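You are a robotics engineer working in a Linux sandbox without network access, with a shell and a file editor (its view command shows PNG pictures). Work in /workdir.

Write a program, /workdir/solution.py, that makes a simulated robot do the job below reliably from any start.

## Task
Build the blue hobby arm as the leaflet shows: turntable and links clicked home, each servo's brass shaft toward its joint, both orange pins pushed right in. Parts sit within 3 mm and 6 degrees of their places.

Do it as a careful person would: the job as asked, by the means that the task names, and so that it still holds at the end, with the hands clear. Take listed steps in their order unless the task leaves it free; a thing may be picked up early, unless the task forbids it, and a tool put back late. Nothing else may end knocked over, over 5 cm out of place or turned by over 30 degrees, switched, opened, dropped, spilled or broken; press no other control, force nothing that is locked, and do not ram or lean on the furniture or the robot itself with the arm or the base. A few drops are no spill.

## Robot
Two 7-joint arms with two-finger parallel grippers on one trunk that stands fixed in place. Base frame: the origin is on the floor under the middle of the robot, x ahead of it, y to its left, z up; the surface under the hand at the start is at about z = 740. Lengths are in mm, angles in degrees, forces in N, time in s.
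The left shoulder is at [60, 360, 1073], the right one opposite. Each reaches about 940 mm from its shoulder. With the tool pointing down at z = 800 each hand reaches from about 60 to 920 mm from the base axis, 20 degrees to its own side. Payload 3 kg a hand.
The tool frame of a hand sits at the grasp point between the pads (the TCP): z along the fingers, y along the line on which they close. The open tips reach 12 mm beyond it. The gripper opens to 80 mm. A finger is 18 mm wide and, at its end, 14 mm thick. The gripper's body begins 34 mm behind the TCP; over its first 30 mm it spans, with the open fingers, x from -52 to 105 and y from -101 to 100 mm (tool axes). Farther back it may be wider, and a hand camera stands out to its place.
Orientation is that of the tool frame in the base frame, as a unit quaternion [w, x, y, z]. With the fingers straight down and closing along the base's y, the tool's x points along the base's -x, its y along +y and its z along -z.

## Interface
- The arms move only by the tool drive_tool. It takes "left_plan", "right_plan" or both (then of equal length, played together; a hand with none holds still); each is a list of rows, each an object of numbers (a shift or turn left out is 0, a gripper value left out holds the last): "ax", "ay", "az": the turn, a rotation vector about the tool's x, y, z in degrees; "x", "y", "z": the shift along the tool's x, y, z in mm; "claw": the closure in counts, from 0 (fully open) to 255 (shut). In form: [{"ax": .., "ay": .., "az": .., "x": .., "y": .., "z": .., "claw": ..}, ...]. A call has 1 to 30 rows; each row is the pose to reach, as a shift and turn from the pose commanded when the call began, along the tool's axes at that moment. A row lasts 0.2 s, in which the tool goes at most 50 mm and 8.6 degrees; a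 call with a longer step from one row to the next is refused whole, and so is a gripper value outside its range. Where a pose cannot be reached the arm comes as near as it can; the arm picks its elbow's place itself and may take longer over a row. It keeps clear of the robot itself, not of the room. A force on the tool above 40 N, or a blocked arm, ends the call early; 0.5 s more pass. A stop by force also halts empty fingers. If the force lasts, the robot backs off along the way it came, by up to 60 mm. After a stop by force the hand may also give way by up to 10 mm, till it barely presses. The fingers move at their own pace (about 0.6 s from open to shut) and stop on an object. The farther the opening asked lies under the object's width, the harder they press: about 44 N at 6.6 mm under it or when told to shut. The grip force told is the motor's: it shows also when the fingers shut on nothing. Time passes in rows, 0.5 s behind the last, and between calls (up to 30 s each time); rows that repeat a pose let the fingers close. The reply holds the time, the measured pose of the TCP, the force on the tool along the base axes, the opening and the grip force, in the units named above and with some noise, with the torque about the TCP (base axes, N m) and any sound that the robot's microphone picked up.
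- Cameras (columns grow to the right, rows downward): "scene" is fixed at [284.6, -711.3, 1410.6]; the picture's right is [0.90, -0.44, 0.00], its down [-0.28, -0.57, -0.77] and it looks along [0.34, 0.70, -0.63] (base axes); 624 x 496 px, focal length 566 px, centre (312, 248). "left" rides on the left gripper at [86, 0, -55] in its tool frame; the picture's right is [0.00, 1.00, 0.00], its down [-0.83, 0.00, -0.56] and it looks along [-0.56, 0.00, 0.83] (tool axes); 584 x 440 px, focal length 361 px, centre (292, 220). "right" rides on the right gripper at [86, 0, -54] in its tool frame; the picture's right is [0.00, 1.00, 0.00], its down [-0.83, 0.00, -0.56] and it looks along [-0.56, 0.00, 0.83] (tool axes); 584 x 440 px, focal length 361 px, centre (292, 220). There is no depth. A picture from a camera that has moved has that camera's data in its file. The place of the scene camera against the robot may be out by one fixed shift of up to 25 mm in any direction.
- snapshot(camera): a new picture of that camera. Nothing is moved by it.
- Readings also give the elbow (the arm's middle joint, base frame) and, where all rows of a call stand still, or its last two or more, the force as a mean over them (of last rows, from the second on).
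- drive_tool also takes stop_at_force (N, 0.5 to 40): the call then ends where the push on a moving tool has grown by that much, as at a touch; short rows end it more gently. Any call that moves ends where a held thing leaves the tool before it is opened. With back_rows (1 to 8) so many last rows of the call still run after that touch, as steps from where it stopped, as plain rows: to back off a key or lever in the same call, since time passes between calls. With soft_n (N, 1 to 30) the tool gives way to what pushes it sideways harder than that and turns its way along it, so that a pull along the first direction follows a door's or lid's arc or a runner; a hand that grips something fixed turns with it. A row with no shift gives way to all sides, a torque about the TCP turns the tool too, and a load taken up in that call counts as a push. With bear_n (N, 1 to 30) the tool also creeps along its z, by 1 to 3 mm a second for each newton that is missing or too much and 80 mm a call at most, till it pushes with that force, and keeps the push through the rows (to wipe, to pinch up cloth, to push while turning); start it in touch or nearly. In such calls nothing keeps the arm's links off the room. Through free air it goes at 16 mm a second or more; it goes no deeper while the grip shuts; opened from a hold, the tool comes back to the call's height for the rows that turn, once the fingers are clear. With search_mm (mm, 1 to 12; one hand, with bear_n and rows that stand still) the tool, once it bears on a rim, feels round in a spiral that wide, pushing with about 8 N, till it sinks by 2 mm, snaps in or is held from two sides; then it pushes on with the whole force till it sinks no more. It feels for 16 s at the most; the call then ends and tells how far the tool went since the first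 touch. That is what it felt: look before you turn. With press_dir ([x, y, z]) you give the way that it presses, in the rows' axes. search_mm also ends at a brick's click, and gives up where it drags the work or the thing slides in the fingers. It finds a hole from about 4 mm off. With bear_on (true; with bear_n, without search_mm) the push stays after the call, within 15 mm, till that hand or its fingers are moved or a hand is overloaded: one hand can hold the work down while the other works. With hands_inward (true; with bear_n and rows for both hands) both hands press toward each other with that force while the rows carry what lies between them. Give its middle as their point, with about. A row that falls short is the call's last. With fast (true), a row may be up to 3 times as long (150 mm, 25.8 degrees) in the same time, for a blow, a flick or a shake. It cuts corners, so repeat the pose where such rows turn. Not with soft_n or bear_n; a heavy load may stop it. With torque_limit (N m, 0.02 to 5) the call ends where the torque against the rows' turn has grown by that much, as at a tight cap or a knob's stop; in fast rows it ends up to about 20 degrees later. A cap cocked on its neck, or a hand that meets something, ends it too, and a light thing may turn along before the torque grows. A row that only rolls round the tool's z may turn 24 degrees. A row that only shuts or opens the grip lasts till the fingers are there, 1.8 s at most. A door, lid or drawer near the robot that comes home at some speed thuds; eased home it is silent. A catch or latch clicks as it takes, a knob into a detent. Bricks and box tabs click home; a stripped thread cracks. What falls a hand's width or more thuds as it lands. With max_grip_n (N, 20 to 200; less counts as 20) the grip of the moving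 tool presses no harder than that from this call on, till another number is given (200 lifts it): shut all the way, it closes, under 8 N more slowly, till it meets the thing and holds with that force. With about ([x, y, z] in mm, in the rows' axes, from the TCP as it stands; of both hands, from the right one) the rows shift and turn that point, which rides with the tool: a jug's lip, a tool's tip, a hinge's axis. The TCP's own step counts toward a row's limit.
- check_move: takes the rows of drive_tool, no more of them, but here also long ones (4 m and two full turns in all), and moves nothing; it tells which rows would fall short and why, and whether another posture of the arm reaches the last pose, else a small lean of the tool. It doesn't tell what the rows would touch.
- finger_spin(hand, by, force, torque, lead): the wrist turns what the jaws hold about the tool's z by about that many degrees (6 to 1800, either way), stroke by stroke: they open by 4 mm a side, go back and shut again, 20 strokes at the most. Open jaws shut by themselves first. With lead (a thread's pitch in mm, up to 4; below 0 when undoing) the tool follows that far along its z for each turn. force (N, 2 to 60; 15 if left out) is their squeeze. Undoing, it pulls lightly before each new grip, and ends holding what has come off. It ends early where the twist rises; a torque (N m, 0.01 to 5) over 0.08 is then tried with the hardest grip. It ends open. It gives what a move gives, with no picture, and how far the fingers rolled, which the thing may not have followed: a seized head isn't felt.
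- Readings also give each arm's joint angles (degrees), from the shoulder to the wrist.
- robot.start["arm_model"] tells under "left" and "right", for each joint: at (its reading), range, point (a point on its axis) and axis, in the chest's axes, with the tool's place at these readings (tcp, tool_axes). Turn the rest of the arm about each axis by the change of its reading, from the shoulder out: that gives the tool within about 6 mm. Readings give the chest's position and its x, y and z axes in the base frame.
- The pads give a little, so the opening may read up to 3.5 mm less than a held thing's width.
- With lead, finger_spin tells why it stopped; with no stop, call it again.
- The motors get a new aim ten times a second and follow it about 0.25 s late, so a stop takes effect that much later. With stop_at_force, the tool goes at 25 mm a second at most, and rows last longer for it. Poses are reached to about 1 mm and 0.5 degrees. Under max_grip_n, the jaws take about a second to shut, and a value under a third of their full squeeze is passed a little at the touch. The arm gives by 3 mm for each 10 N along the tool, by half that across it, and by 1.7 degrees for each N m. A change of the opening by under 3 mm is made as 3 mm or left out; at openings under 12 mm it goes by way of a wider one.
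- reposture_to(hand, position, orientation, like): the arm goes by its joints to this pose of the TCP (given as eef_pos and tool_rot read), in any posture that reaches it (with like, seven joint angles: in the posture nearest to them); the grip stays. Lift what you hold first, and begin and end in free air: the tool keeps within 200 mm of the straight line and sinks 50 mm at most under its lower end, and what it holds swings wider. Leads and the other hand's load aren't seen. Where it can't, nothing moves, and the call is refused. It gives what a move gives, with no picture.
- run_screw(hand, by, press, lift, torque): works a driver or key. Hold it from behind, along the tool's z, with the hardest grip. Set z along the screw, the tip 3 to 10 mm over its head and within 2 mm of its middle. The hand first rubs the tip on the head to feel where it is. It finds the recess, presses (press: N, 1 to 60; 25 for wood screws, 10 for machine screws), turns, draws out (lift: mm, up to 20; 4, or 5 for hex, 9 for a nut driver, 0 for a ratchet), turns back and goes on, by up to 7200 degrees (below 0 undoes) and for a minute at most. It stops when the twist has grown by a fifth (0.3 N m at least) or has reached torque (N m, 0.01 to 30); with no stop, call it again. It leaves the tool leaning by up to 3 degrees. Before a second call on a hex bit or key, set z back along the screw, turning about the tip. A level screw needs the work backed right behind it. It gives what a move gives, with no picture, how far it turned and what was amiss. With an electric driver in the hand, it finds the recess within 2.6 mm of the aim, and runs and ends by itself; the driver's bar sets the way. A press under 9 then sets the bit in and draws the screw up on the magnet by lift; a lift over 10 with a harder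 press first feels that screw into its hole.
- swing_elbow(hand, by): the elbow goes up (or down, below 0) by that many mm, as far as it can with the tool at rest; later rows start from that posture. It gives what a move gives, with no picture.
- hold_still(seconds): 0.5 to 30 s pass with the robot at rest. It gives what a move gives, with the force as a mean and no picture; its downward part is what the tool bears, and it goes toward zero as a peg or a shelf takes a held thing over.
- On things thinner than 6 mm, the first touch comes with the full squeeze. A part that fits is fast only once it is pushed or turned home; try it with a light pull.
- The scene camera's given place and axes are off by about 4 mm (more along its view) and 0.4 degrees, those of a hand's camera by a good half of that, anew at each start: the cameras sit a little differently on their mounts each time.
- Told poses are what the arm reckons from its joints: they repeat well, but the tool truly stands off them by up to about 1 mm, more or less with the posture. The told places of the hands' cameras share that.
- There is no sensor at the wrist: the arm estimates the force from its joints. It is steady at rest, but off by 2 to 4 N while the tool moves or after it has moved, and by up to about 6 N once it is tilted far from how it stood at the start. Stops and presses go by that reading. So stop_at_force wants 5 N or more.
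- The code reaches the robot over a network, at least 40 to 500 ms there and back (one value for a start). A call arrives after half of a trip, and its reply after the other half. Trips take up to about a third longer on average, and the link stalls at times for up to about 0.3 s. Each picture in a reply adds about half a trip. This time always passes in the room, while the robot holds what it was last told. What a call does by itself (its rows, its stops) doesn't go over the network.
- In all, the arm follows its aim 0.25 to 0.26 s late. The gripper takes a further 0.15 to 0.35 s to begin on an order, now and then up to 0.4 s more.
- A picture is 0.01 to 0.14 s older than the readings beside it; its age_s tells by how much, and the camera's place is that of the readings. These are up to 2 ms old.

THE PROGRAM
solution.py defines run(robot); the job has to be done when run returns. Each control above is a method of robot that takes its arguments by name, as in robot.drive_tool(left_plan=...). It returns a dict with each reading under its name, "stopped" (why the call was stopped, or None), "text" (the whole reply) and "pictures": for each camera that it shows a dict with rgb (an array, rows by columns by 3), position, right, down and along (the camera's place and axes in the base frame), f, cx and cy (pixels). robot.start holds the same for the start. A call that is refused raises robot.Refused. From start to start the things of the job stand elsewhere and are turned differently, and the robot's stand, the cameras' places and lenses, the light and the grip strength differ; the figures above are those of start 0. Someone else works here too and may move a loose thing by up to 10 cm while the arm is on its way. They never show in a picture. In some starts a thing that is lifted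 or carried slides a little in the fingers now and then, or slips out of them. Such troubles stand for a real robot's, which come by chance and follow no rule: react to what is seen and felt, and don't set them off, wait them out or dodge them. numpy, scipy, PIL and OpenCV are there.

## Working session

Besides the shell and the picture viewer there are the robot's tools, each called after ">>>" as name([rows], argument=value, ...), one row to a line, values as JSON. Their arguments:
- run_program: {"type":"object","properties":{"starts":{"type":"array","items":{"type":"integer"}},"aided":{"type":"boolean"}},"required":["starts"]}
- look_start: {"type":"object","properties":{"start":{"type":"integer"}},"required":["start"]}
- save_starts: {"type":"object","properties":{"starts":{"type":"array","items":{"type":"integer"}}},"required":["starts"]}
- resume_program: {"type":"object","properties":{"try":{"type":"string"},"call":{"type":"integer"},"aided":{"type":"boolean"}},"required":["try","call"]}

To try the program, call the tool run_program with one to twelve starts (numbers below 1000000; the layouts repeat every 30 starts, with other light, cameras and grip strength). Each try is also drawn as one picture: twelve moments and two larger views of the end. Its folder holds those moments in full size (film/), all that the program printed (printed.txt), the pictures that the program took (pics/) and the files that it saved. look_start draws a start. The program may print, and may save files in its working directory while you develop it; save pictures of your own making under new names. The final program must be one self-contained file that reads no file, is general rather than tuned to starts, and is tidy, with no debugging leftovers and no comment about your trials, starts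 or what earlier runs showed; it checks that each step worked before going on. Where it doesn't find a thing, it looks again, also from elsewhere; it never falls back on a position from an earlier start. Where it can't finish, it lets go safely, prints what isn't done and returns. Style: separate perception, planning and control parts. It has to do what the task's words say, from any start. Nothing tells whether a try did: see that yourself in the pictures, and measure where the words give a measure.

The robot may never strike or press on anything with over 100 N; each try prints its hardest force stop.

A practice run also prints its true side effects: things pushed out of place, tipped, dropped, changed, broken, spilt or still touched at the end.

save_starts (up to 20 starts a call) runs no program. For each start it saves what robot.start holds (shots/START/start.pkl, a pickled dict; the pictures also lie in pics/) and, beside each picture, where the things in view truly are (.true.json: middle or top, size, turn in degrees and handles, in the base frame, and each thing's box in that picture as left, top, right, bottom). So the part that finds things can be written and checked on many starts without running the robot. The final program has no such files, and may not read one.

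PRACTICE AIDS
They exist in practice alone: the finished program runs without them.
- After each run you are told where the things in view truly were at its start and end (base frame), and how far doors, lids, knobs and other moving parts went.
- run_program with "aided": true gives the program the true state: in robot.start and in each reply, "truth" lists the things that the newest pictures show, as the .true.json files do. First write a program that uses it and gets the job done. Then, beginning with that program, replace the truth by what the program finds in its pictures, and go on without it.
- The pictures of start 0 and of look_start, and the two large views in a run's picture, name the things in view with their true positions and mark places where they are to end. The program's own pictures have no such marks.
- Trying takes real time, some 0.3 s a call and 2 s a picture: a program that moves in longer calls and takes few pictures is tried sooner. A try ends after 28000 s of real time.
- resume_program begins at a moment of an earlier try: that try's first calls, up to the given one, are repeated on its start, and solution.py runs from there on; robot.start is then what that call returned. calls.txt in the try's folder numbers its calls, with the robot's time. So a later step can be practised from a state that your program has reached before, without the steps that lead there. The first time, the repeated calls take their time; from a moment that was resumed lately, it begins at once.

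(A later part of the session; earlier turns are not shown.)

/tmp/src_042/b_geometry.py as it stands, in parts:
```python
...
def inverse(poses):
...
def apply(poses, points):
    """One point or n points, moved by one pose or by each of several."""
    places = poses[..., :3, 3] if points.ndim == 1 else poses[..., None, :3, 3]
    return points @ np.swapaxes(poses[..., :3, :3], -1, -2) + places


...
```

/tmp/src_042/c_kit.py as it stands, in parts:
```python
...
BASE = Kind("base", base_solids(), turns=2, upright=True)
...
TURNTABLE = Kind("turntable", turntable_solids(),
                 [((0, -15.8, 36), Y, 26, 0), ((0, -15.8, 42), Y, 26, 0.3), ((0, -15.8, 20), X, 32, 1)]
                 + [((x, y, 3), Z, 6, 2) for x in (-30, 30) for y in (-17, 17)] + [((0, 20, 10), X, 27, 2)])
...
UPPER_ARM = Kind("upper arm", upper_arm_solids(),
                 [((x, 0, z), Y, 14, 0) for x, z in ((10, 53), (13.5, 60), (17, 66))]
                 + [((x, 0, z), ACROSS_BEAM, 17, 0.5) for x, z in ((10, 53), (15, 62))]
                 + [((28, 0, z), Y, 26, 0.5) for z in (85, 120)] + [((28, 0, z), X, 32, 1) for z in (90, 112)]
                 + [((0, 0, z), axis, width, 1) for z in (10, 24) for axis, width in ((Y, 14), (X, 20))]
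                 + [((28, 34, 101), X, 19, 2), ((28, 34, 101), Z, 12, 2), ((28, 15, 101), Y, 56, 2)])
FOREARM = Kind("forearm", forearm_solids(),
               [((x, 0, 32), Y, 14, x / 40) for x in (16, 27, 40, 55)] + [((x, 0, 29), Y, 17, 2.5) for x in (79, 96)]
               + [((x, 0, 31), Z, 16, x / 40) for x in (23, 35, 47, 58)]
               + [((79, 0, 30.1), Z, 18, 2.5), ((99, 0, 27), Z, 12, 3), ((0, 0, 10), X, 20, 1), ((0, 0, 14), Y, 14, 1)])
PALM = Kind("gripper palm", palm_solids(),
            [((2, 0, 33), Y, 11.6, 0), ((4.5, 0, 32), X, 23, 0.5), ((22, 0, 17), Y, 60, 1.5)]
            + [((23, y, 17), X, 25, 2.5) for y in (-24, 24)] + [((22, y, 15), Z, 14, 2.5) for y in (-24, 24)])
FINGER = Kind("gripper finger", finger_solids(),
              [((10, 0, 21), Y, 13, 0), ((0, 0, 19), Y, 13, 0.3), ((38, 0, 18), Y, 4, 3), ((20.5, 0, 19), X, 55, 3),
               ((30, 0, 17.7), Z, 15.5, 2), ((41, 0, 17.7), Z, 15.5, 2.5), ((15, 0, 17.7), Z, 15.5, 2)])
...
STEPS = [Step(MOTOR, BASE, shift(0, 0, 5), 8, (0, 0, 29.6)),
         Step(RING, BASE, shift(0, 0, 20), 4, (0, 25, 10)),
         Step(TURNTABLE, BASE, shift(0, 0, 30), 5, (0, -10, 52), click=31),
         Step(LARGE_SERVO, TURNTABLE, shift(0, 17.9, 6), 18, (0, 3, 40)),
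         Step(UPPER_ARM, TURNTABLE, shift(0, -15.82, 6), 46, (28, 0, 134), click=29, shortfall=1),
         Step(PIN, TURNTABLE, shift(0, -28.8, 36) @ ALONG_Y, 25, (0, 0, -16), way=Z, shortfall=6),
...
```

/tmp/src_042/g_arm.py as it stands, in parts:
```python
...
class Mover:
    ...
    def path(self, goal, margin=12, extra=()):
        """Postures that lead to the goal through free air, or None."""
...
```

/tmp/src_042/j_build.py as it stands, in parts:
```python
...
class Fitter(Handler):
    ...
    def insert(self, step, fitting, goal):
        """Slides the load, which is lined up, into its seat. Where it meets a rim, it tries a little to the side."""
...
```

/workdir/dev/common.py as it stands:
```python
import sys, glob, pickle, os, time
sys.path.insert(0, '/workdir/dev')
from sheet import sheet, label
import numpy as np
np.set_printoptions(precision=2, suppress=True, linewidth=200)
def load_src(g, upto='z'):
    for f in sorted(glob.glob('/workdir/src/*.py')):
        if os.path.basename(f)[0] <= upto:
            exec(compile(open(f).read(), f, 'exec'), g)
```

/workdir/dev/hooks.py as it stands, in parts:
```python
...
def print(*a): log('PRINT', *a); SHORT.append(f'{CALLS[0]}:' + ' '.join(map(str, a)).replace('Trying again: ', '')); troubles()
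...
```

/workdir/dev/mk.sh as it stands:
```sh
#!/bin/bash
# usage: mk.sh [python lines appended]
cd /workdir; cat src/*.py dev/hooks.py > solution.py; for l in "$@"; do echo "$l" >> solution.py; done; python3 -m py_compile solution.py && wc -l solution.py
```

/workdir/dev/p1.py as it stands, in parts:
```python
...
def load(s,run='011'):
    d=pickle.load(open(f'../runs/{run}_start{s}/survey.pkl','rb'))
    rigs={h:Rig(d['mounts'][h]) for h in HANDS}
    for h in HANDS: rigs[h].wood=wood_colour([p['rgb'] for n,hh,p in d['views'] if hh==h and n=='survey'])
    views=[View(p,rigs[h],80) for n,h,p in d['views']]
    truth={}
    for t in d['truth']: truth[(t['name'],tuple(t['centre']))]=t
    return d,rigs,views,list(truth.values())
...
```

```bash
cd /workdir; export OMP_NUM_THREADS=1 OPENBLAS_NUM_THREADS=1; cat > dev/evol.py <<'E'
import sys; sys.path.insert(0,'/workdir/dev')
from common import *
load_src(globals())
for d in sys.argv[1:]:
    d='/workdir/runs/'+d; print(d[-11:])
    cps=sorted(glob.glob(d+'/cp*.pkl'),key=lambda p:int(os.path.basename(p)[2:-4])); last=-1
    for cp in cps:
        st=pickle.load(open(cp,'rb'))
        if len(st['built'])==last and cp!=cps[-1] or len(st['built'])<3: continue
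        last=len(st['built'])
        P={s:st['things'][i][1] for s,i in st['built'].items()}
        seats={BASE:st['things'][0][1]}; out=[]
        for i,s in enumerate(STEPS):
            seat=seats[s.parent]@s.seat; seats[s.kind]=seat
            if i in P and s.kind in (TURNTABLE,UPPER_ARM,FOREARM,PALM,FINGER):
                loc=inverse(seat)@P[i]; c=apply(loc,s.kind.shape.centre)-s.kind.shape.centre
                r=Rotation.from_matrix(loc[:3,:3]).as_rotvec(degrees=True)
                out.append(f'{s.kind.name[:4]} r({r[0]:+.1f} {r[1]:+.1f} {r[2]:+.1f}) c({c[0]:+.1f} {c[1]:+.1f} {c[2]:+.1f})')
        print(' ',last,' | '.join(out))
E
python3 dev/evol.py 042_start75 041_start36 041_start38 041_start32
```

```text
042_start75
  3 turn r(+0.1 +0.0 -0.6) c(+0.0 -0.1 +0.4)
  4 turn r(+0.2 +0.0 -0.7) c(-0.2 +0.0 +0.6)
  5 turn r(+0.3 -0.0 -0.7) c(-0.1 -0.1 +0.7) | uppe r(-0.1 -0.0 -0.5) c(-0.3 -0.4 +0.5)
  6 turn r(+0.2 -0.0 -0.6) c(-0.0 -0.3 +0.5) | uppe r(-0.1 -0.0 -0.5) c(-0.3 -0.4 +0.5)
  7 turn r(+0.2 -0.0 -0.6) c(-0.0 -0.3 +0.5) | uppe r(+0.0 +0.1 -0.7) c(-0.2 -0.5 +0.5) | fore r(-0.1 +0.1 -0.8) c(-0.5 -1.2 +0.5)
  8 turn r(+0.2 -0.0 -0.6) c(-0.0 -0.3 +0.5) | uppe r(+0.1 +0.0 -0.6) c(-0.1 -0.3 +0.6) | fore r(-0.1 +0.1 -0.8) c(-0.5 -1.2 +0.5)
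  9 turn r(+0.2 -0.0 -0.6) c(-0.0 -0.3 +0.5) | uppe r(-0.0 +0.1 -0.7) c(-0.3 -0.4 +0.4) | fore r(-0.1 +0.1 -0.8) c(-0.5 -1.2 +0.5)
  10 turn r(+0.2 -0.0 -0.6) c(-0.0 -0.3 +0.5) | uppe r(-0.0 +0.1 -0.7) c(-0.3 -0.4 +0.4) | fore r(-0.3 +0.1 -0.6) c(-0.3 -1.4 +0.3) | grip r(-0.2 +0.6 -0.7) c(+0.1 -1.9 +0.6)
  11 turn r(+0.2 -0.0 -0.6) c(-0.0 -0.3 +0.5) | uppe r(-0.0 +0.1 -0.7) c(-0.3 -0.4 +0.4) | fore r(-0.3 +0.1 -0.6) c(-0.3 -1.4 +0.3) | grip r(-0.4 +0.1 -0.4) c(+0.4 -1.8 +0.5) | grip r(-0.6 +0.2 -0.4) c(+0.3 -2.3 +0.5)
  12 turn r(+0.2 -0.0 -0.6) c(-0.0 -0.3 +0.5) | uppe r(-0.0 +0.1 -0.7) c(-0.3 -0.4 +0.4) | fore r(-0.3 +0.1 -0.6) c(-0.3 -1.4 +0.3) | grip r(+0.0 +0.5 -0.9) c(+0.3 -1.9 +0.6) | grip r(-0.6 +0.2 -0.4) c(+0.3 -2.3 +0.5) | grip r(-0.3 -0.1 +0.1) c(+0.1 -2.2 +0.6)
041_start36
  3 turn r(+0.2 +0.0 +0.5) c(+0.0 -0.1 +0.3)
  4 turn r(+0.4 -0.2 +0.5) c(-0.0 -0.1 +0.5)
  5 turn r(+0.2 +0.0 +0.5) c(-0.1 -0.1 +0.6) | uppe r(+0.1 -0.0 +0.8) c(-0.2 +0.1 +0.4)
  6 turn r(+0.2 +0.1 +0.3) c(+0.0 -0.1 +0.8) | uppe r(+0.1 -0.0 +0.8) c(-0.2 +0.1 +0.4)
  7 turn r(+0.2 +0.1 +0.3) c(+0.0 -0.1 +0.8) | uppe r(+0.1 +0.1 +0.8) c(-0.1 -0.2 +0.5) | fore r(+0.5 +0.1 +0.7) c(+0.3 +0.6 +0.3)
  8 turn r(+0.2 +0.1 +0.3) c(+0.0 -0.1 +0.8) | uppe r(+0.1 +0.1 +0.8) c(-0.1 +0.0 +0.6) | fore r(+0.5 +0.1 +0.7) c(+0.3 +0.6 +0.3)
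  9 turn r(+0.2 +0.1 +0.3) c(+0.0 -0.1 +0.8) | uppe r(+0.2 +0.2 +0.9) c(-0.1 -0.1 +0.4) | fore r(+0.5 +0.1 +0.7) c(+0.3 +0.6 +0.3)
  10 turn r(+0.2 +0.1 +0.3) c(+0.0 -0.1 +0.8) | uppe r(+0.2 +0.2 +0.9) c(-0.1 -0.1 +0.4) | fore r(-0.1 +0.1 +0.9) c(+0.4 +0.6 +0.3) | grip r(-0.1 +0.4 +0.6) c(+0.5 +1.6 +0.5)
  11 turn r(+0.2 +0.1 +0.3) c(+0.0 -0.1 +0.8) | uppe r(+0.2 +0.2 +0.9) c(-0.1 -0.1 +0.4) | fore r(-0.1 +0.1 +0.9) c(+0.4 +0.6 +0.3) | grip r(+0.3 +0.3 +1.0) c(+0.5 +1.9 +0.5) | grip r(+1.0 -0.2 +0.8) c(-0.0 +2.5 +0.5)
  12 turn r(+0.2 +0.1 +0.3) c(+0.0 -0.1 +0.8) | uppe r(+0.2 +0.2 +0.9) c(-0.1 -0.1 +0.4) | fore r(-0.1 +0.1 +0.9) c(+0.4 +0.6 +0.3) | grip r(+0.1 +0.4 +1.0) c(+0.6 +1.7 +0.6) | grip r(+1.0 -0.2 +0.8) c(-0.0 +2.5 +0.5) | grip r(-0.3 +0.2 +1.9) c(+0.9 +2.3 +0.5)
041_start38
  3 turn r(-0.1 -0.2 +0.2) c(-0.0 +0.0 +0.4)
  4 turn r(+0.1 -0.1 +0.2) c(+0.0 +0.6 +0.5)
  5 turn r(+0.0 -0.0 +0.2) c(+0.1 +0.4 +0.3) | uppe r(-0.2 +0.2 +0.9) c(-0.2 +0.8 +0.0)
  6 turn r(+0.1 +0.4 +0.0) c(+0.2 +0.2 +0.3) | uppe r(-0.2 +0.2 +0.9) c(-0.2 +0.8 +0.0)
  7 turn r(+0.1 +0.4 +0.0) c(+0.2 +0.2 +0.3) | uppe r(-0.1 +0.1 +0.7) c(-0.0 +0.2 +0.4) | fore r(-0.2 +0.0 +0.9) c(+0.1 +1.1 +0.4)
  8 turn r(+0.1 +0.4 +0.0) c(+0.2 +0.2 +0.3) | uppe r(+0.1 +0.1 +0.8) c(+0.1 +0.4 +0.5) | fore r(-0.2 +0.0 +0.9) c(+0.1 +1.1 +0.4)
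  9 turn r(+0.1 +0.4 +0.0) c(+0.2 +0.2 +0.3) | uppe r(-0.1 +0.2 +0.8) c(-0.1 +0.4 +0.5) | fore r(-0.2 +0.0 +0.9) c(+0.1 +1.1 +0.4)
  10 turn r(+0.1 +0.4 +0.0) c(+0.2 +0.2 +0.3) | uppe r(-0.1 +0.2 +0.8) c(-0.1 +0.4 +0.5) | fore r(-0.1 +0.1 +0.8) c(+0.5 +1.2 +0.2) | grip r(-0.4 +0.6 +0.9) c(+0.4 +1.5 +0.5)
  11 turn r(+0.1 +0.4 +0.0) c(+0.2 +0.2 +0.3) | uppe r(-0.1 +0.2 +0.8) c(-0.1 +0.4 +0.5) | fore r(-0.1 +0.1 +0.8) c(+0.5 +1.2 +0.2) | grip r(+0.4 +0.0 +0.7) c(+0.5 +1.9 +0.4) | grip r(+0.8 -0.2 -0.0) c(+0.3 +1.9 +0.4)
  12 turn r(+0.1 +0.4 +0.0) c(+0.2 +0.2 +0.3) | uppe r(-0.1 +0.2 +0.8) c(-0.1 +0.4 +0.5) | fore r(-0.1 +0.1 +0.8) c(+0.5 +1.2 +0.2) | grip r(-0.2 +0.3 +1.1) c(+0.6 +1.7 +0.4) | grip r(+0.8 -0.2 -0.0) c(+0.3 +1.9 +0.4) | grip r(+0.0 +0.1 +1.6) c(+1.1 +2.2 +0.5)
041_start32
  3 turn r(+0.2 +0.0 +0.0) c(-0.0 -0.1 +0.3)
  4 turn r(+0.2 -0.1 +0.2) c(+0.0 -0.1 +0.2)
  5 turn r(+0.2 +0.1 +0.1) c(+0.1 -0.2 +0.4) | uppe r(+0.0 +0.1 +0.3) c(-0.1 -0.1 +0.2)
  6 turn r(+0.2 +0.2 +0.1) c(+0.2 -0.2 +0.2) | uppe r(+0.0 +0.1 +0.3) c(-0.1 -0.1 +0.2)
  7 turn r(+0.2 +0.2 +0.1) c(+0.2 -0.2 +0.2) | uppe r(+0.0 +0.1 +0.3) c(-0.1 -0.1 +0.3) | fore r(+0.3 -0.1 +0.5) c(+0.3 +0.4 +0.4)
  8 turn r(+0.2 +0.2 +0.1) c(+0.2 -0.2 +0.2) | uppe r(+0.1 -0.0 +0.4) c(+0.0 -0.0 +0.3) | fore r(+0.3 -0.1 +0.5) c(+0.3 +0.4 +0.4)
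  9 turn r(+0.2 +0.2 +0.1) c(+0.2 -0.2 +0.2) | uppe r(+0.0 +0.2 +0.4) c(+0.1 -0.1 +0.1) | fore r(+0.3 -0.1 +0.5) c(+0.3 +0.4 +0.4)
  10 turn r(+0.2 +0.2 +0.1) c(+0.2 -0.2 +0.2) | uppe r(+0.0 +0.2 +0.4) c(+0.1 -0.1 +0.1) | fore r(+0.2 -0.0 +0.6) c(+0.3 +0.2 +0.2) | grip r(+0.0 +0.5 +0.2) c(+0.7 +0.3 +0.5)
  11 turn r(+0.2 +0.2 +0.1) c(+0.2 -0.2 +0.2) | uppe r(+0.0 +0.2 +0.4) c(+0.1 -0.1 +0.1) | fore r(+0.2 -0.0 +0.6) c(+0.3 +0.2 +0.2) | grip r(+0.3 -0.2 +0.7) c(+0.6 +1.0 +0.4) | grip r(+1.4 +0.2 -0.1) c(+0.8 +0.9 +0.5)
  12 turn r(+0.2 +0.2 +0.1) c(+0.2 -0.2 +0.2) | uppe r(+0.0 +0.2 +0.4) c(+0.1 -0.1 +0.1) | fore r(+0.2 -0.0 +0.6) c(+0.3 +0.2 +0.2) | grip r(-0.5 +0.3 +2.2) c(+0.5 +1.2 +0.4) | grip r(+1.4 +0.2 -0.1) c(+0.8 +0.9 +0.5) | grip r(+0.1 -0.2 +1.0) c(+1.4 +1.9 +0.6)
```

```bash
cd /workdir; awk 'length>120{print FILENAME": "FNR}' src/*.py; dev/mk.sh "MAX_TROUBLES=20"
```

```text
2918 solution.py
```

>>> run_program(starts=[78,108,52,58,59,61,49,33,39,42])

```text
start 78: the program ran to its end; ended at 2246 s after 1226 calls; force stops 0; side effects: none; picture: runs/043_start78/film.png
truly, at the start (base frame, mm): base motor middle [531.0, -22.0, 755.0], turned -14.0 degrees; ring bearing middle [557.0, 151.0, 745.0], turned -34.0 degrees; large servo middle [711.0, 134.0, 760.0], turned 80.0 degrees; small servo middle [459.0, -116.0, 752.0], turned 38.0 degrees; gripper palm middle [757.0, -343.0, 756.0], turned -44.0 degrees; gripper finger middle [654.0, 19.0, 752.0], turned -141.0 degrees; gripper finger middle [647.0, -95.0, 749.0], turned 133.0 degrees; joint pin middle [452.0, -58.0, 748.0], turned -74.0 degrees; joint pin middle [586.0, -61.0, 748.0], turned -87.0 degrees; turntable middle [674.0, 246.0, 766.0], turned -134.0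 degrees; upper arm link middle [724.0, 50.0, 759.0], turned -144.0 degrees; forearm link middle [726.0, -130.0, 754.0], turned -80.0 degrees; finger stand middle [565.0, -255.0, 747.0], turned -90.0 degrees; target cup middle [545.0, -410.0, 762.0], turned 90.0 degrees; screw pack middle [555.0, 445.0, 748.0], turned -98.0 degrees; target cup middle [655.0, -410.0, 762.0], turned 90.0 degrees
truly, at the end (base frame, mm): large servo middle [638.0, 15.0, 796.0], turned -90.0 degrees; small servo middle [632.0, -13.0, 887.0], turned -89.0 degrees; gripper palm middle [605.0, -106.0, 908.0], turned -89.0 degrees; gripper finger middle [583.0, -131.0, 914.0], turned -90.0 degrees; gripper finger middle [627.0, -131.0, 914.0], turned -90.0 degrees; joint pin middle [595.0, 15.0, 806.0], turned -91.0 degrees; joint pin middle [595.0, -13.0, 894.0], turned -91.0 degrees; turntable middle [620.0, 15.0, 796.0], turned -90.0 degrees; upper arm link middle [619.0, -2.0, 843.0], turned -90.0 degrees; forearm link middle [604.0, -61.0, 884.0], turned -90.0 degrees; finger stand middle [565.0, -255.0, 747.0], turned -90.0 degrees; target cup middle [545.0, -410.0, 762.0], turned 90.0 degrees; screw pack middle [555.0, 445.0, 748.0], turned -98.0 degrees; target cup middle [655.0, -410.0, 762.0], turned 90.0 degrees; target cup middle [545.0, -490.0, 762.0], turned 90.0 degrees; grease tin middle [675.0, 450.0, 748.0], turned -80.0 degrees
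truly, parts that move: white spares box right front ear turns from 90 (shut) to 0 (open) degrees: -0 at the start, -0 to -0 on the way, -0 at the end; white spares box right back ear turns from 90 (shut) to 0 (open) degrees: 0 at the start, 0 to 0 on the way, 0 at the end; white spares box inner wall turns from 90 (shut) to 0 (open) degrees: -0 at the start, -0 to -0 on the way, -0 at the end; white spares box right side turns from 90 (shut) to 0 (open) degrees: -0 at the start, -0 to -0 on the way, -0 at the end; white spares box wall top turns from 90 (shut) to 0 (open) degrees: -0 at the start, -0 to -0 on the way, -0 at the end
1226 calls 1882s; lay upper arm; lay joint pin; lay gripper finger; lay gripper finger; handover; RECLICK; 993:the gripper palm has slid in the jaws.; handover; 1223:The arm is built.

start 108: the program ran to its end; ended at 2228 s after 1044 calls; force stops 0; side effects: none; picture: runs/043_start108/film.png
truly, at the start (base frame, mm): base motor middle [531.0, -22.0, 755.0], turned -14.0 degrees; ring bearing middle [557.0, 152.0, 745.0], turned -34.0 degrees; large servo middle [711.0, 135.0, 760.0], turned 80.0 degrees; small servo middle [459.0, -116.0, 752.0], turned 38.0 degrees; gripper palm middle [757.0, -342.0, 756.0], turned -44.0 degrees; gripper finger middle [654.0, 20.0, 752.0], turned -141.0 degrees; gripper finger middle [647.0, -95.0, 749.0], turned 133.0 degrees; joint pin middle [452.0, -58.0, 748.0], turned -74.0 degrees; joint pin middle [586.0, -60.0, 748.0], turned -87.0 degrees; turntable middle [674.0, 246.0, 766.0], turned -134.0 degrees; upper arm link middle [724.0, 51.0, 759.0], turned -144.0 degrees; forearm link middle [726.0, -130.0, 754.0], turned -80.0 degrees; finger stand middle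 [565.0, -255.0, 747.0], turned -90.0 degrees; target cup middle [545.0, -410.0, 762.0], turned 90.0 degrees; target cup middle [655.0, -410.0, 762.0], turned 90.0 degrees; target cup middle [545.0, -490.0, 762.0], turned 90.0 degrees
truly, at the end (base frame, mm): large servo middle [638.0, 15.0, 796.0], turned -90.0 degrees; small servo middle [632.0, -13.0, 887.0], turned -89.0 degrees; gripper palm middle [606.0, -106.0, 908.0], turned -89.0 degrees; gripper finger middle [584.0, -132.0, 914.0], turned -89.0 degrees; gripper finger middle [629.0, -131.0, 914.0], turned -88.0 degrees; joint pin middle [595.0, 15.0, 806.0], turned -93.0 degrees; joint pin middle [595.0, -12.0, 894.0], turned -90.0 degrees; turntable middle [620.0, 15.0, 796.0], turned -90.0 degrees; upper arm link middle [619.0, -2.0, 843.0], turned -89.0 degrees; forearm link middle [605.0, -60.0, 884.0], turned -89.0 degrees; finger stand middle [565.0, -255.0, 747.0], turned -90.0 degrees; target cup middle [545.0, -410.0, 762.0], turned 90.0 degrees; target cup middle [655.0, -410.0, 762.0], turned 90.0 degrees; target cup middle [545.0, -490.0, 762.0], turned 90.0 degrees; target cup middle [655.0, -490.0, 762.0], turned 90.0 degrees; link stand middle [750.0, -116.0, 753.0], turned -93.0 degrees
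truly, parts that move: white spares box right front ear turns from 90 (shut) to 0 (open) degrees: -0 at the start, -0 to -0 on the way, -0 at the end; white spares box inner wall turns from 90 (shut) to 0 (open) degrees: -0 at the start, -0 to -0 on the way, -0 at the end; white spares box right back ear turns from 90 (shut) to 0 (open) degrees: 0 at the start, 0 to 0 on the way, 0 at the end; white spares box right side turns from 90 (shut) to 0 (open) degrees: -0 at the start, -0 to -0 on the way, -0 at the end; white spares box wall top turns from 90 (shut) to 0 (open) degrees: -0 at the start, -0 to -0 on the way, -0 at the end; white spares box right lid wing turns from 90 (shut) to 0 (open) degrees: 0 at the start, 0 to 0 on the way, 0 at the end
1043 calls 1815s; lay upper arm; lay joint pin; lay gripper finger; lay gripper finger; handover; handover; 1039:The arm is built.

start 52: the program ran to its end; ended at 2062 s after 998 calls; force stops 0; side effects: none; picture: runs/043_start52/film.png
truly, at the start (base frame, mm): base motor middle [486.0, -77.0, 755.0], turned -107.0 degrees; ring bearing middle [435.0, 40.0, 745.0], turned -1.0 degrees; large servo middle [713.0, 107.0, 760.0], turned -151.0 degrees; small servo middle [638.0, -79.0, 752.0], turned 162.0 degrees; gripper palm middle [661.0, -239.0, 756.0], turned -123.0 degrees; gripper finger middle [803.0, -342.0, 749.0], turned 154.0 degrees; gripper finger middle [346.0, -129.0, 749.0], turned 45.0 degrees; joint pin middle [662.0, -144.0, 748.0], turned -127.0 degrees; joint pin middle [559.0, -176.0, 748.0], turned -119.0 degrees; turntable middle [585.0, 142.0, 766.0], turned -67.0 degrees; upper arm link middle [736.0, 7.0, 759.0], turned 48.0 degrees; forearm link middle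 [744.0, -110.0, 753.0], turned -89.0 degrees; finger stand middle [565.0, -255.0, 747.0], turned -90.0 degrees; target cup middle [545.0, -410.0, 762.0], turned 90.0 degrees; target cup middle [655.0, -410.0, 762.0], turned 90.0 degrees; hobby arm leaflet middle [930.0, 54.0, 873.0], turned -91.0 degrees
truly, at the end (base frame, mm): large servo middle [638.0, 15.0, 796.0], turned -90.0 degrees; small servo middle [632.0, -13.0, 887.0], turned -90.0 degrees; gripper palm middle [602.0, -106.0, 908.0], turned -91.0 degrees; gripper finger middle [580.0, -130.0, 914.0], turned -90.0 degrees; gripper finger middle [624.0, -131.0, 914.0], turned -91.0 degrees; joint pin middle [595.0, -13.0, 894.0], turned -90.0 degrees; joint pin middle [595.0, 15.0, 806.0], turned -91.0 degrees; turntable middle [620.0, 15.0, 796.0], turned -90.0 degrees; upper arm link middle [619.0, -2.0, 843.0], turned -90.0 degrees; forearm link middle [603.0, -60.0, 884.0], turned -91.0 degrees; finger stand middle [565.0, -255.0, 747.0], turned -90.0 degrees; target cup middle [545.0, -410.0, 762.0], turned 90.0 degrees; target cup middle [655.0, -410.0, 762.0], turned 90.0 degrees; hobby arm leaflet middle [930.0, 54.0, 873.0], turned -91.0 degrees; link stand middle [755.0, -139.0, 753.0], turned -87.0 degrees; target cup middle [545.0, -490.0, 762.0], turned 90.0 degrees
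truly, parts that move: white spares box inner wall turns from 90 (shut) to 0 (open) degrees: -0 at the start, -0 to -0 on the way, -0 at the end; white spares box wall top turns from 90 (shut) to 0 (open) degrees: -0 at the start, -0 to -0 on the way, -0 at the end; white spares box right front ear turns from 90 (shut) to 0 (open) degrees: -0 at the start, -0 to -0 on the way, -0 at the end; white spares box right side turns from 90 (shut) to 0 (open) degrees: -0 at the start, -0 to -0 on the way, -0 at the end; white spares box front wall turns from 90 (shut) to 0 (open) degrees: -0 at the start, -0 to -0 on the way, -0 at the end; white spares box right back ear turns from 90 (shut) to 0 (open) degrees: 0 at the start, 0 to 0 on the way, 0 at the end
998 calls 1776s; lay joint pin; lay joint pin; lay small servo; handover; handover; 995:The arm is built.

start 58: the program ran to its end; ended at 1992 s after 1064 calls; force stops 0; side effects: none; picture: runs/043_start58/film.png
truly, at the start (base frame, mm): base motor middle [517.0, 63.0, 755.0], turned 88.0 degrees; ring bearing middle [541.0, 242.0, 745.0], turned -118.0 degrees; large servo middle [747.0, 162.0, 760.0], turned -45.0 degrees; small servo middle [516.0, 19.0, 752.0], turned 75.0 degrees; gripper palm middle [631.0, -109.0, 756.0], turned 61.0 degrees; gripper finger middle [526.0, 147.0, 749.0], turned 33.0 degrees; gripper finger middle [484.0, -219.0, 749.0], turned -74.0 degrees; joint pin middle [424.0, 57.0, 748.0], turned -88.0 degrees; joint pin middle [543.0, -68.0, 748.0], turned -56.0 degrees; turntable middle [664.0, 281.0, 766.0], turned 9.0 degrees; upper arm link middle [671.0, 91.0, 762.0], turned 103.0 degrees; forearm link middle [683.0, -30.0, 752.0], turned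 36.0 degrees; screw pack middle [555.0, 495.0, 748.0], turned -98.0 degrees; finger stand middle [565.0, -205.0, 747.0], turned -90.0 degrees; target cup middle [545.0, -360.0, 762.0], turned 90.0 degrees; grease tin middle [675.0, 500.0, 748.0], turned -80.0 degrees
truly, at the end (base frame, mm): large servo middle [638.0, 65.0, 796.0], turned -91.0 degrees; small servo middle [632.0, 36.0, 887.0], turned -90.0 degrees; gripper palm middle [603.0, -56.0, 908.0], turned -91.0 degrees; gripper finger middle [624.0, -82.0, 914.0], turned -91.0 degrees; gripper finger middle [580.0, -81.0, 914.0], turned -90.0 degrees; joint pin middle [595.0, 37.0, 894.0], turned -88.0 degrees; joint pin middle [595.0, 65.0, 806.0], turned -91.0 degrees; turntable middle [620.0, 65.0, 796.0], turned -90.0 degrees; upper arm link middle [619.0, 48.0, 843.0], turned -90.0 degrees; forearm link middle [604.0, -10.0, 884.0], turned -90.0 degrees; screw pack middle [555.0, 495.0, 748.0], turned -98.0 degrees; finger stand middle [565.0, -205.0, 747.0], turned -90.0 degrees; target cup middle [545.0, -360.0, 762.0], turned 90.0 degrees; target cup middle [655.0, -360.0, 762.0], turned 90.0 degrees; target cup middle [545.0, -440.0, 762.0], turned 90.0 degrees; link stand middle [735.0, -85.0, 753.0], turned -90.0 degrees
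truly, parts that move: white spares box right front ear turns from 90 (shut) to 0 (open) degrees: -0 at the start, -0 to -0 on the way, -0 at the end; white spares box right side turns from 90 (shut) to 0 (open) degrees: -0 at the start, -0 to -0 on the way, -0 at the end; white spares box inner wall turns from 90 (shut) to 0 (open) degrees: -0 at the start, -0 to -0 on the way, -0 at the end; white spares box front wall turns from 90 (shut) to 0 (open) degrees: -0 at the start, -0 to -0 on the way, -0 at the end; white spares box right back ear turns from 90 (shut) to 0 (open) degrees: 0 at the start, 0 to 0 on the way, 0 at the end; white spares box right lid wing turns from 90 (shut) to 0 (open) degrees: 0 at the start, 0 to 0 on the way, 0 at the end; white spares box wall top turns from 90 (shut) to 0 (open) degrees: -0 at the start, -0 to -0 on the way, -0 at the end
1063 calls 1772s; lay upper arm; lay forearm; lay gripper palm; lay gripper finger; 360:the upper arm slipped out.; handover; 589:the forearm has slid in the jaws.; handover; 1059:The arm is built.

start 59: the program ran to its end; ended at 2056 s after 1010 calls; force stops 0; side effects: none; picture: runs/043_start59/film.png
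truly, at the start (base frame, mm): base motor middle [436.0, 48.0, 755.0], turned 37.0 degrees; ring bearing middle [441.0, -199.0, 745.0], turned -46.0 degrees; large servo middle [753.0, -4.0, 760.0], turned 44.0 degrees; small servo middle [522.0, -123.0, 752.0], turned -76.0 degrees; gripper palm middle [618.0, -429.0, 756.0], turned 112.0 degrees; gripper finger middle [331.0, -179.0, 749.0], turned -147.0 degrees; gripper finger middle [625.0, -263.0, 749.0], turned -66.0 degrees; joint pin middle [499.0, -80.0, 748.0], turned -118.0 degrees; joint pin middle [544.0, -180.0, 748.0], turned -96.0 degrees; turntable middle [647.0, 34.0, 766.0], turned 91.0 degrees; upper arm link middle [679.0, -75.0, 759.0], turned 102.0 degrees; forearm link middle [734.0, -148.0, 753.0], turned 153.0 degrees; finger stand middle [565.0, -355.0, 747.0], turned -90.0 degrees; target cup middle [545.0, -510.0, 762.0], turned 90.0 degrees; screw pack middle [555.0, 345.0, 748.0], turned -98.0 degrees; grease tin middle [675.0, 350.0, 748.0], turned -80.0 degrees
truly, at the end (base frame, mm): large servo middle [638.0, -85.0, 796.0], turned -90.0 degrees; small servo middle [632.0, -113.0, 887.0], turned -90.0 degrees; gripper palm middle [606.0, -206.0, 908.0], turned -88.0 degrees; gripper finger middle [629.0, -230.0, 914.0], turned -90.0 degrees; gripper finger middle [585.0, -232.0, 914.0], turned -88.0 degrees; joint pin middle [595.0, -84.0, 806.0], turned -93.0 degrees; joint pin middle [595.0, -113.0, 894.0], turned -88.0 degrees; turntable middle [620.0, -85.0, 796.0], turned -90.0 degrees; upper arm link middle [619.0, -102.0, 843.0], turned -90.0 degrees; forearm link middle [605.0, -160.0, 884.0], turned -89.0 degrees; finger stand middle [565.0, -355.0, 747.0], turned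 -90.0 degrees; target cup middle [545.0, -510.0, 762.0], turned 90.0 degrees; target cup middle [655.0, -510.0, 762.0], turned 90.0 degrees; link stand middle [735.0, -235.0, 753.0], turned -90.0 degrees; target cup middle [545.0, -590.0, 762.0], turned 90.0 degrees; target cup middle [655.0, -590.0, 762.0], turned 90.0 degrees
truly, parts that move: white spares box right front ear turns from 90 (shut) to 0 (open) degrees: -0 at the start, -0 to -0 on the way, -0 at the end; white spares box right side turns from 90 (shut) to 0 (open) degrees: -0 at the start, -0 to -0 on the way, -0 at the end; white spares box inner wall turns from 90 (shut) to 0 (open) degrees: -0 at the start, -0 to -0 on the way, -0 at the end; white spares box front wall turns from 90 (shut) to 0 (open) degrees: -0 at the start, -0 to -0 on the way, -0 at the end; white spares box right back ear turns from 90 (shut) to 0 (open) degrees: 0 at the start, 0 to 0 on the way, 0 at the end; white spares box wall top turns from 90 (shut) to 0 (open) degrees: -0 at the start, -0 to -0 on the way, -0 at the end
1010 calls 1731s; lay upper arm; lay small servo; lay gripper finger; handover; 1007:The arm is built.

start 61: the program ran to its end; ended at 2020 s after 1044 calls; force stops 0; side effects: none; picture: runs/043_start61/film.png
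truly, at the start (base frame, mm): base motor middle [589.0, 139.0, 755.0], turned -72.0 degrees; ring bearing middle [572.0, 19.0, 745.0], turned -91.0 degrees; large servo middle [655.0, 98.0, 760.0], turned -98.0 degrees; small servo middle [603.0, 83.0, 752.0], turned 142.0 degrees; gripper palm middle [511.0, -91.0, 756.0], turned 98.0 degrees; gripper finger middle [666.0, -104.0, 749.0], turned 16.0 degrees; gripper finger middle [404.0, -48.0, 749.0], turned 37.0 degrees; joint pin middle [584.0, -61.0, 748.0], turned -95.0 degrees; joint pin middle [655.0, -176.0, 748.0], turned -100.0 degrees; turntable middle [792.0, 206.0, 766.0], turned -138.0 degrees; upper arm link middle [729.0, 10.0, 756.0], turned -147.0 degrees; forearm link middle [752.0, -129.0, 754.0], turned -77.0 degrees; finger stand middle [615.0, -255.0, 747.0], turned -90.0 degrees; screw pack middle [605.0, 445.0, 748.0], turned -98.0 degrees; link stand middle [777.0, -148.0, 753.0], turned -90.0 degrees; target cup middle [595.0, -410.0, 762.0], turned 90.0 degrees
truly, at the end (base frame, mm): large servo middle [688.0, 15.0, 796.0], turned -90.0 degrees; small servo middle [682.0, -12.0, 887.0], turned -89.0 degrees; gripper palm middle [655.0, -106.0, 908.0], turned -89.0 degrees; gripper finger middle [634.0, -132.0, 914.0], turned -89.0 degrees; gripper finger middle [677.0, -131.0, 914.0], turned -89.0 degrees; joint pin middle [645.0, 15.0, 806.0], turned -91.0 degrees; joint pin middle [645.0, -13.0, 894.0], turned -89.0 degrees; turntable middle [670.0, 15.0, 796.0], turned -90.0 degrees; upper arm link middle [669.0, -2.0, 843.0], turned -90.0 degrees; forearm link middle [654.0, -60.0, 884.0], turned -90.0 degrees; finger stand middle [615.0, -255.0, 747.0], turned -90.0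 degrees; screw pack middle [605.0, 445.0, 748.0], turned -98.0 degrees; link stand middle [777.0, -148.0, 753.0], turned -90.0 degrees; target cup middle [595.0, -410.0, 762.0], turned 90.0 degrees; grease tin middle [725.0, 450.0, 748.0], turned -80.0 degrees; white spares box right front ear middle [569.0, 553.0, 741.0], turned to -0.0 degrees (shut 90.0, open 0.0)
truly, parts that move: white spares box inner wall turns from 90 (shut) to 0 (open) degrees: -0 at the start, -0 to -0 on the way, -0 at the end; white spares box wall top turns from 90 (shut) to 0 (open) degrees: -0 at the start, -0 to -0 on the way, -0 at the end; white spares box right front ear turns from 90 (shut) to 0 (open) degrees: -0 at the start, -0 to -0 on the way, -0 at the end; white spares box right side turns from 90 (shut) to 0 (open) degrees: -0 at the start, -0 to -0 on the way, -0 at the end; white spares box right back ear turns from 90 (shut) to 0 (open) degrees: 0 at the start, 0 to 0 on the way, 0 at the end
1044 calls 1759s; lay large servo; lay upper arm; lay joint pin; lay small servo; lay gripper finger; handover; 1041:The arm is built.

start 49: the program ran to its end; ended at 2205 s after 1034 calls; force stops 0; side effects: none; picture: runs/043_start49/film.png
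truly, at the start (base frame, mm): base motor middle [509.0, 56.0, 755.0], turned -120.0 degrees; ring bearing middle [410.0, 184.0, 745.0], turned -21.0 degrees; large servo middle [754.0, 279.0, 760.0], turned -70.0 degrees; small servo middle [519.0, 119.0, 752.0], turned -22.0 degrees; gripper palm middle [666.0, -230.0, 756.0], turned -171.0 degrees; gripper finger middle [389.0, -100.0, 749.0], turned -128.0 degrees; gripper finger middle [666.0, 129.0, 750.0], turned 107.0 degrees; joint pin middle [622.0, -60.0, 748.0], turned -110.0 degrees; joint pin middle [556.0, -3.0, 748.0], turned -85.0 degrees; turntable middle [542.0, 246.0, 766.0], turned 52.0 degrees; upper arm link middle [756.0, 147.0, 759.0], turned 29.0 degrees; forearm link middle [734.0, -53.0, 753.0], turned 163.0 degrees; finger stand middle [565.0, -155.0, 747.0], turned -90.0 degrees; link stand middle [735.0, -35.0, 753.0], turned -90.0 degrees; target cup middle [545.0, -310.0, 762.0], turned 90.0 degrees; target cup middle [655.0, -310.0, 762.0], turned 90.0 degrees
truly, at the end (base frame, mm): large servo middle [638.0, 115.0, 796.0], turned -90.0 degrees; small servo middle [632.0, 87.0, 887.0], turned -89.0 degrees; gripper palm middle [604.0, -6.0, 908.0], turned -90.0 degrees; gripper finger middle [582.0, -31.0, 914.0], turned -90.0 degrees; gripper finger middle [626.0, -31.0, 914.0], turned -90.0 degrees; joint pin middle [595.0, 87.0, 894.0], turned -90.0 degrees; joint pin middle [595.0, 115.0, 806.0], turned -91.0 degrees; turntable middle [620.0, 115.0, 796.0], turned -90.0 degrees; upper arm link middle [619.0, 98.0, 843.0], turned -90.0 degrees; forearm link middle [604.0, 40.0, 884.0], turned -90.0 degrees; finger stand middle [565.0, -155.0, 747.0], turned -90.0 degrees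; link stand middle [735.0, -35.0, 753.0], turned -90.0 degrees; target cup middle [545.0, -310.0, 762.0], turned 90.0 degrees; target cup middle [655.0, -310.0, 762.0], turned 90.0 degrees; target cup middle [545.0, -390.0, 762.0], turned 90.0 degrees; target cup middle [655.0, -390.0, 762.0], turned 90.0 degrees
truly, parts that move: white spares box inner wall turns from 90 (shut) to 0 (open) degrees: -0 at the start, -0 to -0 on the way, -0 at the end; white spares box front wall turns from 90 (shut) to 0 (open) degrees: -0 at the start, -0 to -0 on the way, -0 at the end; white spares box wall top turns from 90 (shut) to 0 (open) degrees: -0 at the start, -0 to -0 on the way, -0 at the end; white spares box right lid wing turns from 90 (shut) to 0 (open) degrees: 0 at the start, 0 to 0 on the way, 0 at the end; white spares box right back ear turns from 90 (shut) to 0 (open) degrees: 0 at the start, 0 to 0 on the way, 0 at the end; white spares box right side turns from 90 (shut) to 0 (open) degrees: -0 at the start, -0 to -0 on the way, -0 at the end; white spares box right front ear turns from 90 (shut) to 0 (open) degrees: -0 at the start, -0 to -0 on the way, -0 at the end
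1033 calls 1705s; lay joint pin; lay small servo; lay gripper finger; handover; handover; handover; 1029:The arm is built.

start 33: the program ran to its end; ended at 2228 s after 1097 calls; force stops 0; side effects: none; picture: runs/043_start33/film.png
truly, at the start (base frame, mm): base motor middle [577.0, 148.0, 755.0], turned 171.0 degrees; ring bearing middle [550.0, 263.0, 745.0], turned -86.0 degrees; large servo middle [778.0, 236.0, 760.0], turned 23.0 degrees; small servo middle [574.0, -34.0, 752.0], turned -89.0 degrees; gripper palm middle [831.0, -296.0, 756.0], turned 18.0 degrees; gripper finger middle [409.0, -88.0, 749.0], turned 145.0 degrees; gripper finger middle [717.0, -223.0, 749.0], turned 26.0 degrees; joint pin middle [549.0, 48.0, 748.0], turned -84.0 degrees; joint pin middle [648.0, -12.0, 748.0], turned -105.0 degrees; turntable middle [679.0, 252.0, 766.0], turned 68.0 degrees; upper arm link middle [748.0, 74.0, 759.0], turned -133.0 degrees; forearm link middle [702.0, -109.0, 748.0], turned 91.0 degrees; finger stand middle [615.0, -205.0, 747.0], turned -90.0 degrees; target cup middle [595.0, -360.0, 762.0], turned 90.0 degrees; target cup middle [705.0, -360.0, 762.0], turned 90.0 degrees; target cup middle [595.0, -440.0, 762.0], turned 90.0 degrees
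truly, at the end (base frame, mm): large servo middle [688.0, 65.0, 796.0], turned -91.0 degrees; small servo middle [682.0, 37.0, 887.0], turned -90.0 degrees; gripper palm middle [654.0, -56.0, 908.0], turned -88.0 degrees; gripper finger middle [632.0, -82.0, 914.0], turned -90.0 degrees; gripper finger middle [677.0, -81.0, 914.0], turned -88.0 degrees; joint pin middle [645.0, 65.0, 806.0], turned -93.0 degrees; joint pin middle [645.0, 37.0, 894.0], turned -89.0 degrees; turntable middle [670.0, 65.0, 796.0], turned -90.0 degrees; upper arm link middle [669.0, 48.0, 843.0], turned -90.0 degrees; forearm link middle [654.0, -10.0, 884.0], turned -90.0 degrees; finger stand middle [615.0, -205.0, 747.0], turned -90.0 degrees; target cup middle [595.0, -360.0, 762.0], turned 90.0 degrees; target cup middle [705.0, -360.0, 762.0], turned 90.0 degrees; target cup middle [595.0, -440.0, 762.0], turned 90.0 degrees; target cup middle [705.0, -440.0, 762.0], turned 90.0 degrees; link stand middle [785.0, -85.0, 753.0], turned -90.0 degrees
truly, parts that move: white spares box right front ear turns from 90 (shut) to 0 (open) degrees: -0 at the start, -0 to -0 on the way, -0 at the end; white spares box right side turns from 90 (shut) to 0 (open) degrees: -0 at the start, -0 to -0 on the way, -0 at the end; white spares box right back ear turns from 90 (shut) to 0 (open) degrees: 0 at the start, 0 to 0 on the way, 0 at the end; white spares box inner wall turns from 90 (shut) to 0 (open) degrees: -0 at the start, -0 to -0 on the way, -0 at the end; white spares box right lid wing turns from 90 (shut) to 0 (open) degrees: 0 at the start, 0 to 0 on the way, 0 at the end
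1097 calls 1824s; lay upper arm; lay joint pin; 113:the base motor is not where it was.; 532:the forearm is not where it was.; 555:the forearm is not where it was.; 578:the forearm is not where it was.; handover; 1093:The arm is built.

start 39: the program ran to its end; ended at 1945 s after 953 calls; force stops 0; side effects: none; picture: runs/043_start39/film.png
truly, at the start (base frame, mm): base motor middle [653.0, -148.0, 755.0], turned -25.0 degrees; ring bearing middle [562.0, 135.0, 745.0], turned 154.0 degrees; large servo middle [759.0, 102.0, 760.0], turned 74.0 degrees; small servo middle [497.0, -19.0, 752.0], turned -158.0 degrees; gripper palm middle [746.0, -432.0, 756.0], turned 159.0 degrees; gripper finger middle [604.0, -242.0, 749.0], turned 177.0 degrees; gripper finger middle [645.0, -353.0, 749.0], turned -178.0 degrees; joint pin middle [448.0, -125.0, 748.0], turned -100.0 degrees; joint pin middle [429.0, -176.0, 748.0], turned -113.0 degrees; turntable middle [672.0, 111.0, 766.0], turned -102.0 degrees; upper arm link middle [718.0, -17.0, 759.0], turned 52.0 degrees; forearm link middle [759.0, -146.0, 752.0], turned 133.0 degrees; finger stand middle [565.0, -305.0, 747.0], turned -90.0 degrees; target cup middle [545.0, -460.0, 762.0], turned 90.0 degrees; target cup middle [655.0, -460.0, 762.0], turned 90.0 degrees; target cup middle [545.0, -540.0, 762.0], turned 90.0 degrees
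truly, at the end (base frame, mm): large servo middle [638.0, -35.0, 796.0], turned -90.0 degrees; small servo middle [632.0, -63.0, 887.0], turned -90.0 degrees; gripper palm middle [604.0, -156.0, 908.0], turned -90.0 degrees; gripper finger middle [627.0, -181.0, 914.0], turned -90.0 degrees; gripper finger middle [582.0, -182.0, 914.0], turned -91.0 degrees; joint pin middle [595.0, -35.0, 806.0], turned -93.0 degrees; joint pin middle [595.0, -63.0, 894.0], turned -89.0 degrees; turntable middle [620.0, -35.0, 796.0], turned -90.0 degrees; upper arm link middle [619.0, -52.0, 843.0], turned -90.0 degrees; forearm link middle [604.0, -110.0, 884.0], turned -90.0 degrees; finger stand middle [565.0, -305.0, 747.0], turned -90.0 degrees; target cup middle [545.0, -460.0, 762.0], turned 90.0 degrees; target cup middle [655.0, -460.0, 762.0], turned 90.0 degrees; target cup middle [545.0, -540.0, 762.0], turned 90.0 degrees; link stand middle [735.0, -185.0, 753.0], turned -90.0 degrees; target cup middle [655.0, -540.0, 762.0], turned 90.0 degrees
truly, parts that move: white spares box right lid wing turns from 90 (shut) to 0 (open) degrees: 0 at the start, 0 to 0 on the way, 0 at the end; white spares box lid turns from 90 (shut) to 0 (open) degrees: -0 at the start, -0 to -0 on the way, -0 at the end; white spares box inner wall turns from 90 (shut) to 0 (open) degrees: -0 at the start, -0 to -0 on the way, -0 at the end; white spares box lid flap turns from 90 (shut) to 0 (open) degrees: 0 at the start, 0 to 0 on the way, 0 at the end; white spares box right front ear turns from 90 (shut) to 0 (open) degrees: -0 at the start, -0 to -0 on the way, -0 at the end; white spares box wall top turns from 90 (shut) to 0 (open) degrees: -0 at the start, -0 to -0 on the way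, -0 at the end; white spares box front wall turns from 90 (shut) to 0 (open) degrees: -0 at the start, -0 to -0 on the way, -0 at the end; white spares box right side turns from 90 (shut) to 0 (open) degrees: -0 at the start, -0 to -0 on the way, -0 at the end
953 calls 1611s; lay upper arm; handover; 950:The arm is built.

start 42: the program ran to its end; ended at 2178 s after 962 calls; force stops 0; side effects: none; picture: runs/043_start42/film.png
truly, at the start (base frame, mm): base motor middle [564.0, 171.0, 755.0], turned 56.0 degrees; ring bearing middle [614.0, 104.0, 745.0], turned 84.0 degrees; large servo middle [722.0, 24.0, 760.0], turned 104.0 degrees; small servo middle [439.0, -4.0, 752.0], turned -114.0 degrees; gripper palm middle [626.0, -96.0, 756.0], turned -166.0 degrees; gripper finger middle [873.0, -369.0, 749.0], turned -68.0 degrees; gripper finger middle [532.0, -266.0, 749.0], turned -32.0 degrees; joint pin middle [548.0, -71.0, 748.0], turned -83.0 degrees; joint pin middle [551.0, -168.0, 748.0], turned -110.0 degrees; turntable middle [720.0, 106.0, 766.0], turned -107.0 degrees; upper arm link middle [850.0, -107.0, 767.0], turned -21.0 degrees; forearm link middle [807.0, -263.0, 752.0], turned -147.0 degrees; finger stand middle [615.0, -305.0, 747.0], turned -90.0 degrees; screw pack middle [605.0, 395.0, 748.0], turned -98.0 degrees; target cup middle [595.0, -460.0, 762.0], turned 90.0 degrees; grease tin middle [725.0, 400.0, 748.0], turned -80.0 degrees
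truly, at the end (base frame, mm): large servo middle [688.0, -35.0, 796.0], turned -90.0 degrees; small servo middle [682.0, -63.0, 887.0], turned -90.0 degrees; gripper palm middle [655.0, -156.0, 908.0], turned -87.0 degrees; gripper finger middle [633.0, -182.0, 914.0], turned -90.0 degrees; gripper finger middle [678.0, -180.0, 914.0], turned -88.0 degrees; joint pin middle [645.0, -35.0, 806.0], turned -93.0 degrees; joint pin middle [645.0, -62.0, 894.0], turned -89.0 degrees; turntable middle [670.0, -35.0, 796.0], turned -90.0 degrees; upper arm link middle [669.0, -52.0, 843.0], turned -90.0 degrees; forearm link middle [654.0, -110.0, 884.0], turned -90.0 degrees; finger stand middle [615.0, -305.0, 747.0], turned -90.0 degrees; screw pack middle [605.0, 395.0, 748.0], turned -98.0 degrees; target cup middle [595.0, -460.0, 762.0], turned 90.0 degrees; grease tin middle [725.0, 400.0, 748.0], turned -80.0 degrees; target cup middle [705.0, -460.0, 762.0], turned 90.0 degrees; link stand middle [785.0, -185.0, 753.0], turned -90.0 degrees
truly, parts that move: white spares box right front ear turns from 90 (shut) to 0 (open) degrees: -0 at the start, -0 to -0 on the way, -0 at the end; white spares box right side turns from 90 (shut) to 0 (open) degrees: -0 at the start, -0 to -0 on the way, -0 at the end; white spares box right lid wing turns from 90 (shut) to 0 (open) degrees: 0 at the start, 0 to 0 on the way, 0 at the end; white spares box inner wall turns from 90 (shut) to 0 (open) degrees: -0 at the start, -0 to -0 on the way, -0 at the end; white spares box wall top turns from 90 (shut) to 0 (open) degrees: -0 at the start, -0 to -0 on the way, -0 at the end
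962 calls 1640s; lay gripper palm; handover; handover; 959:The arm is built.
```

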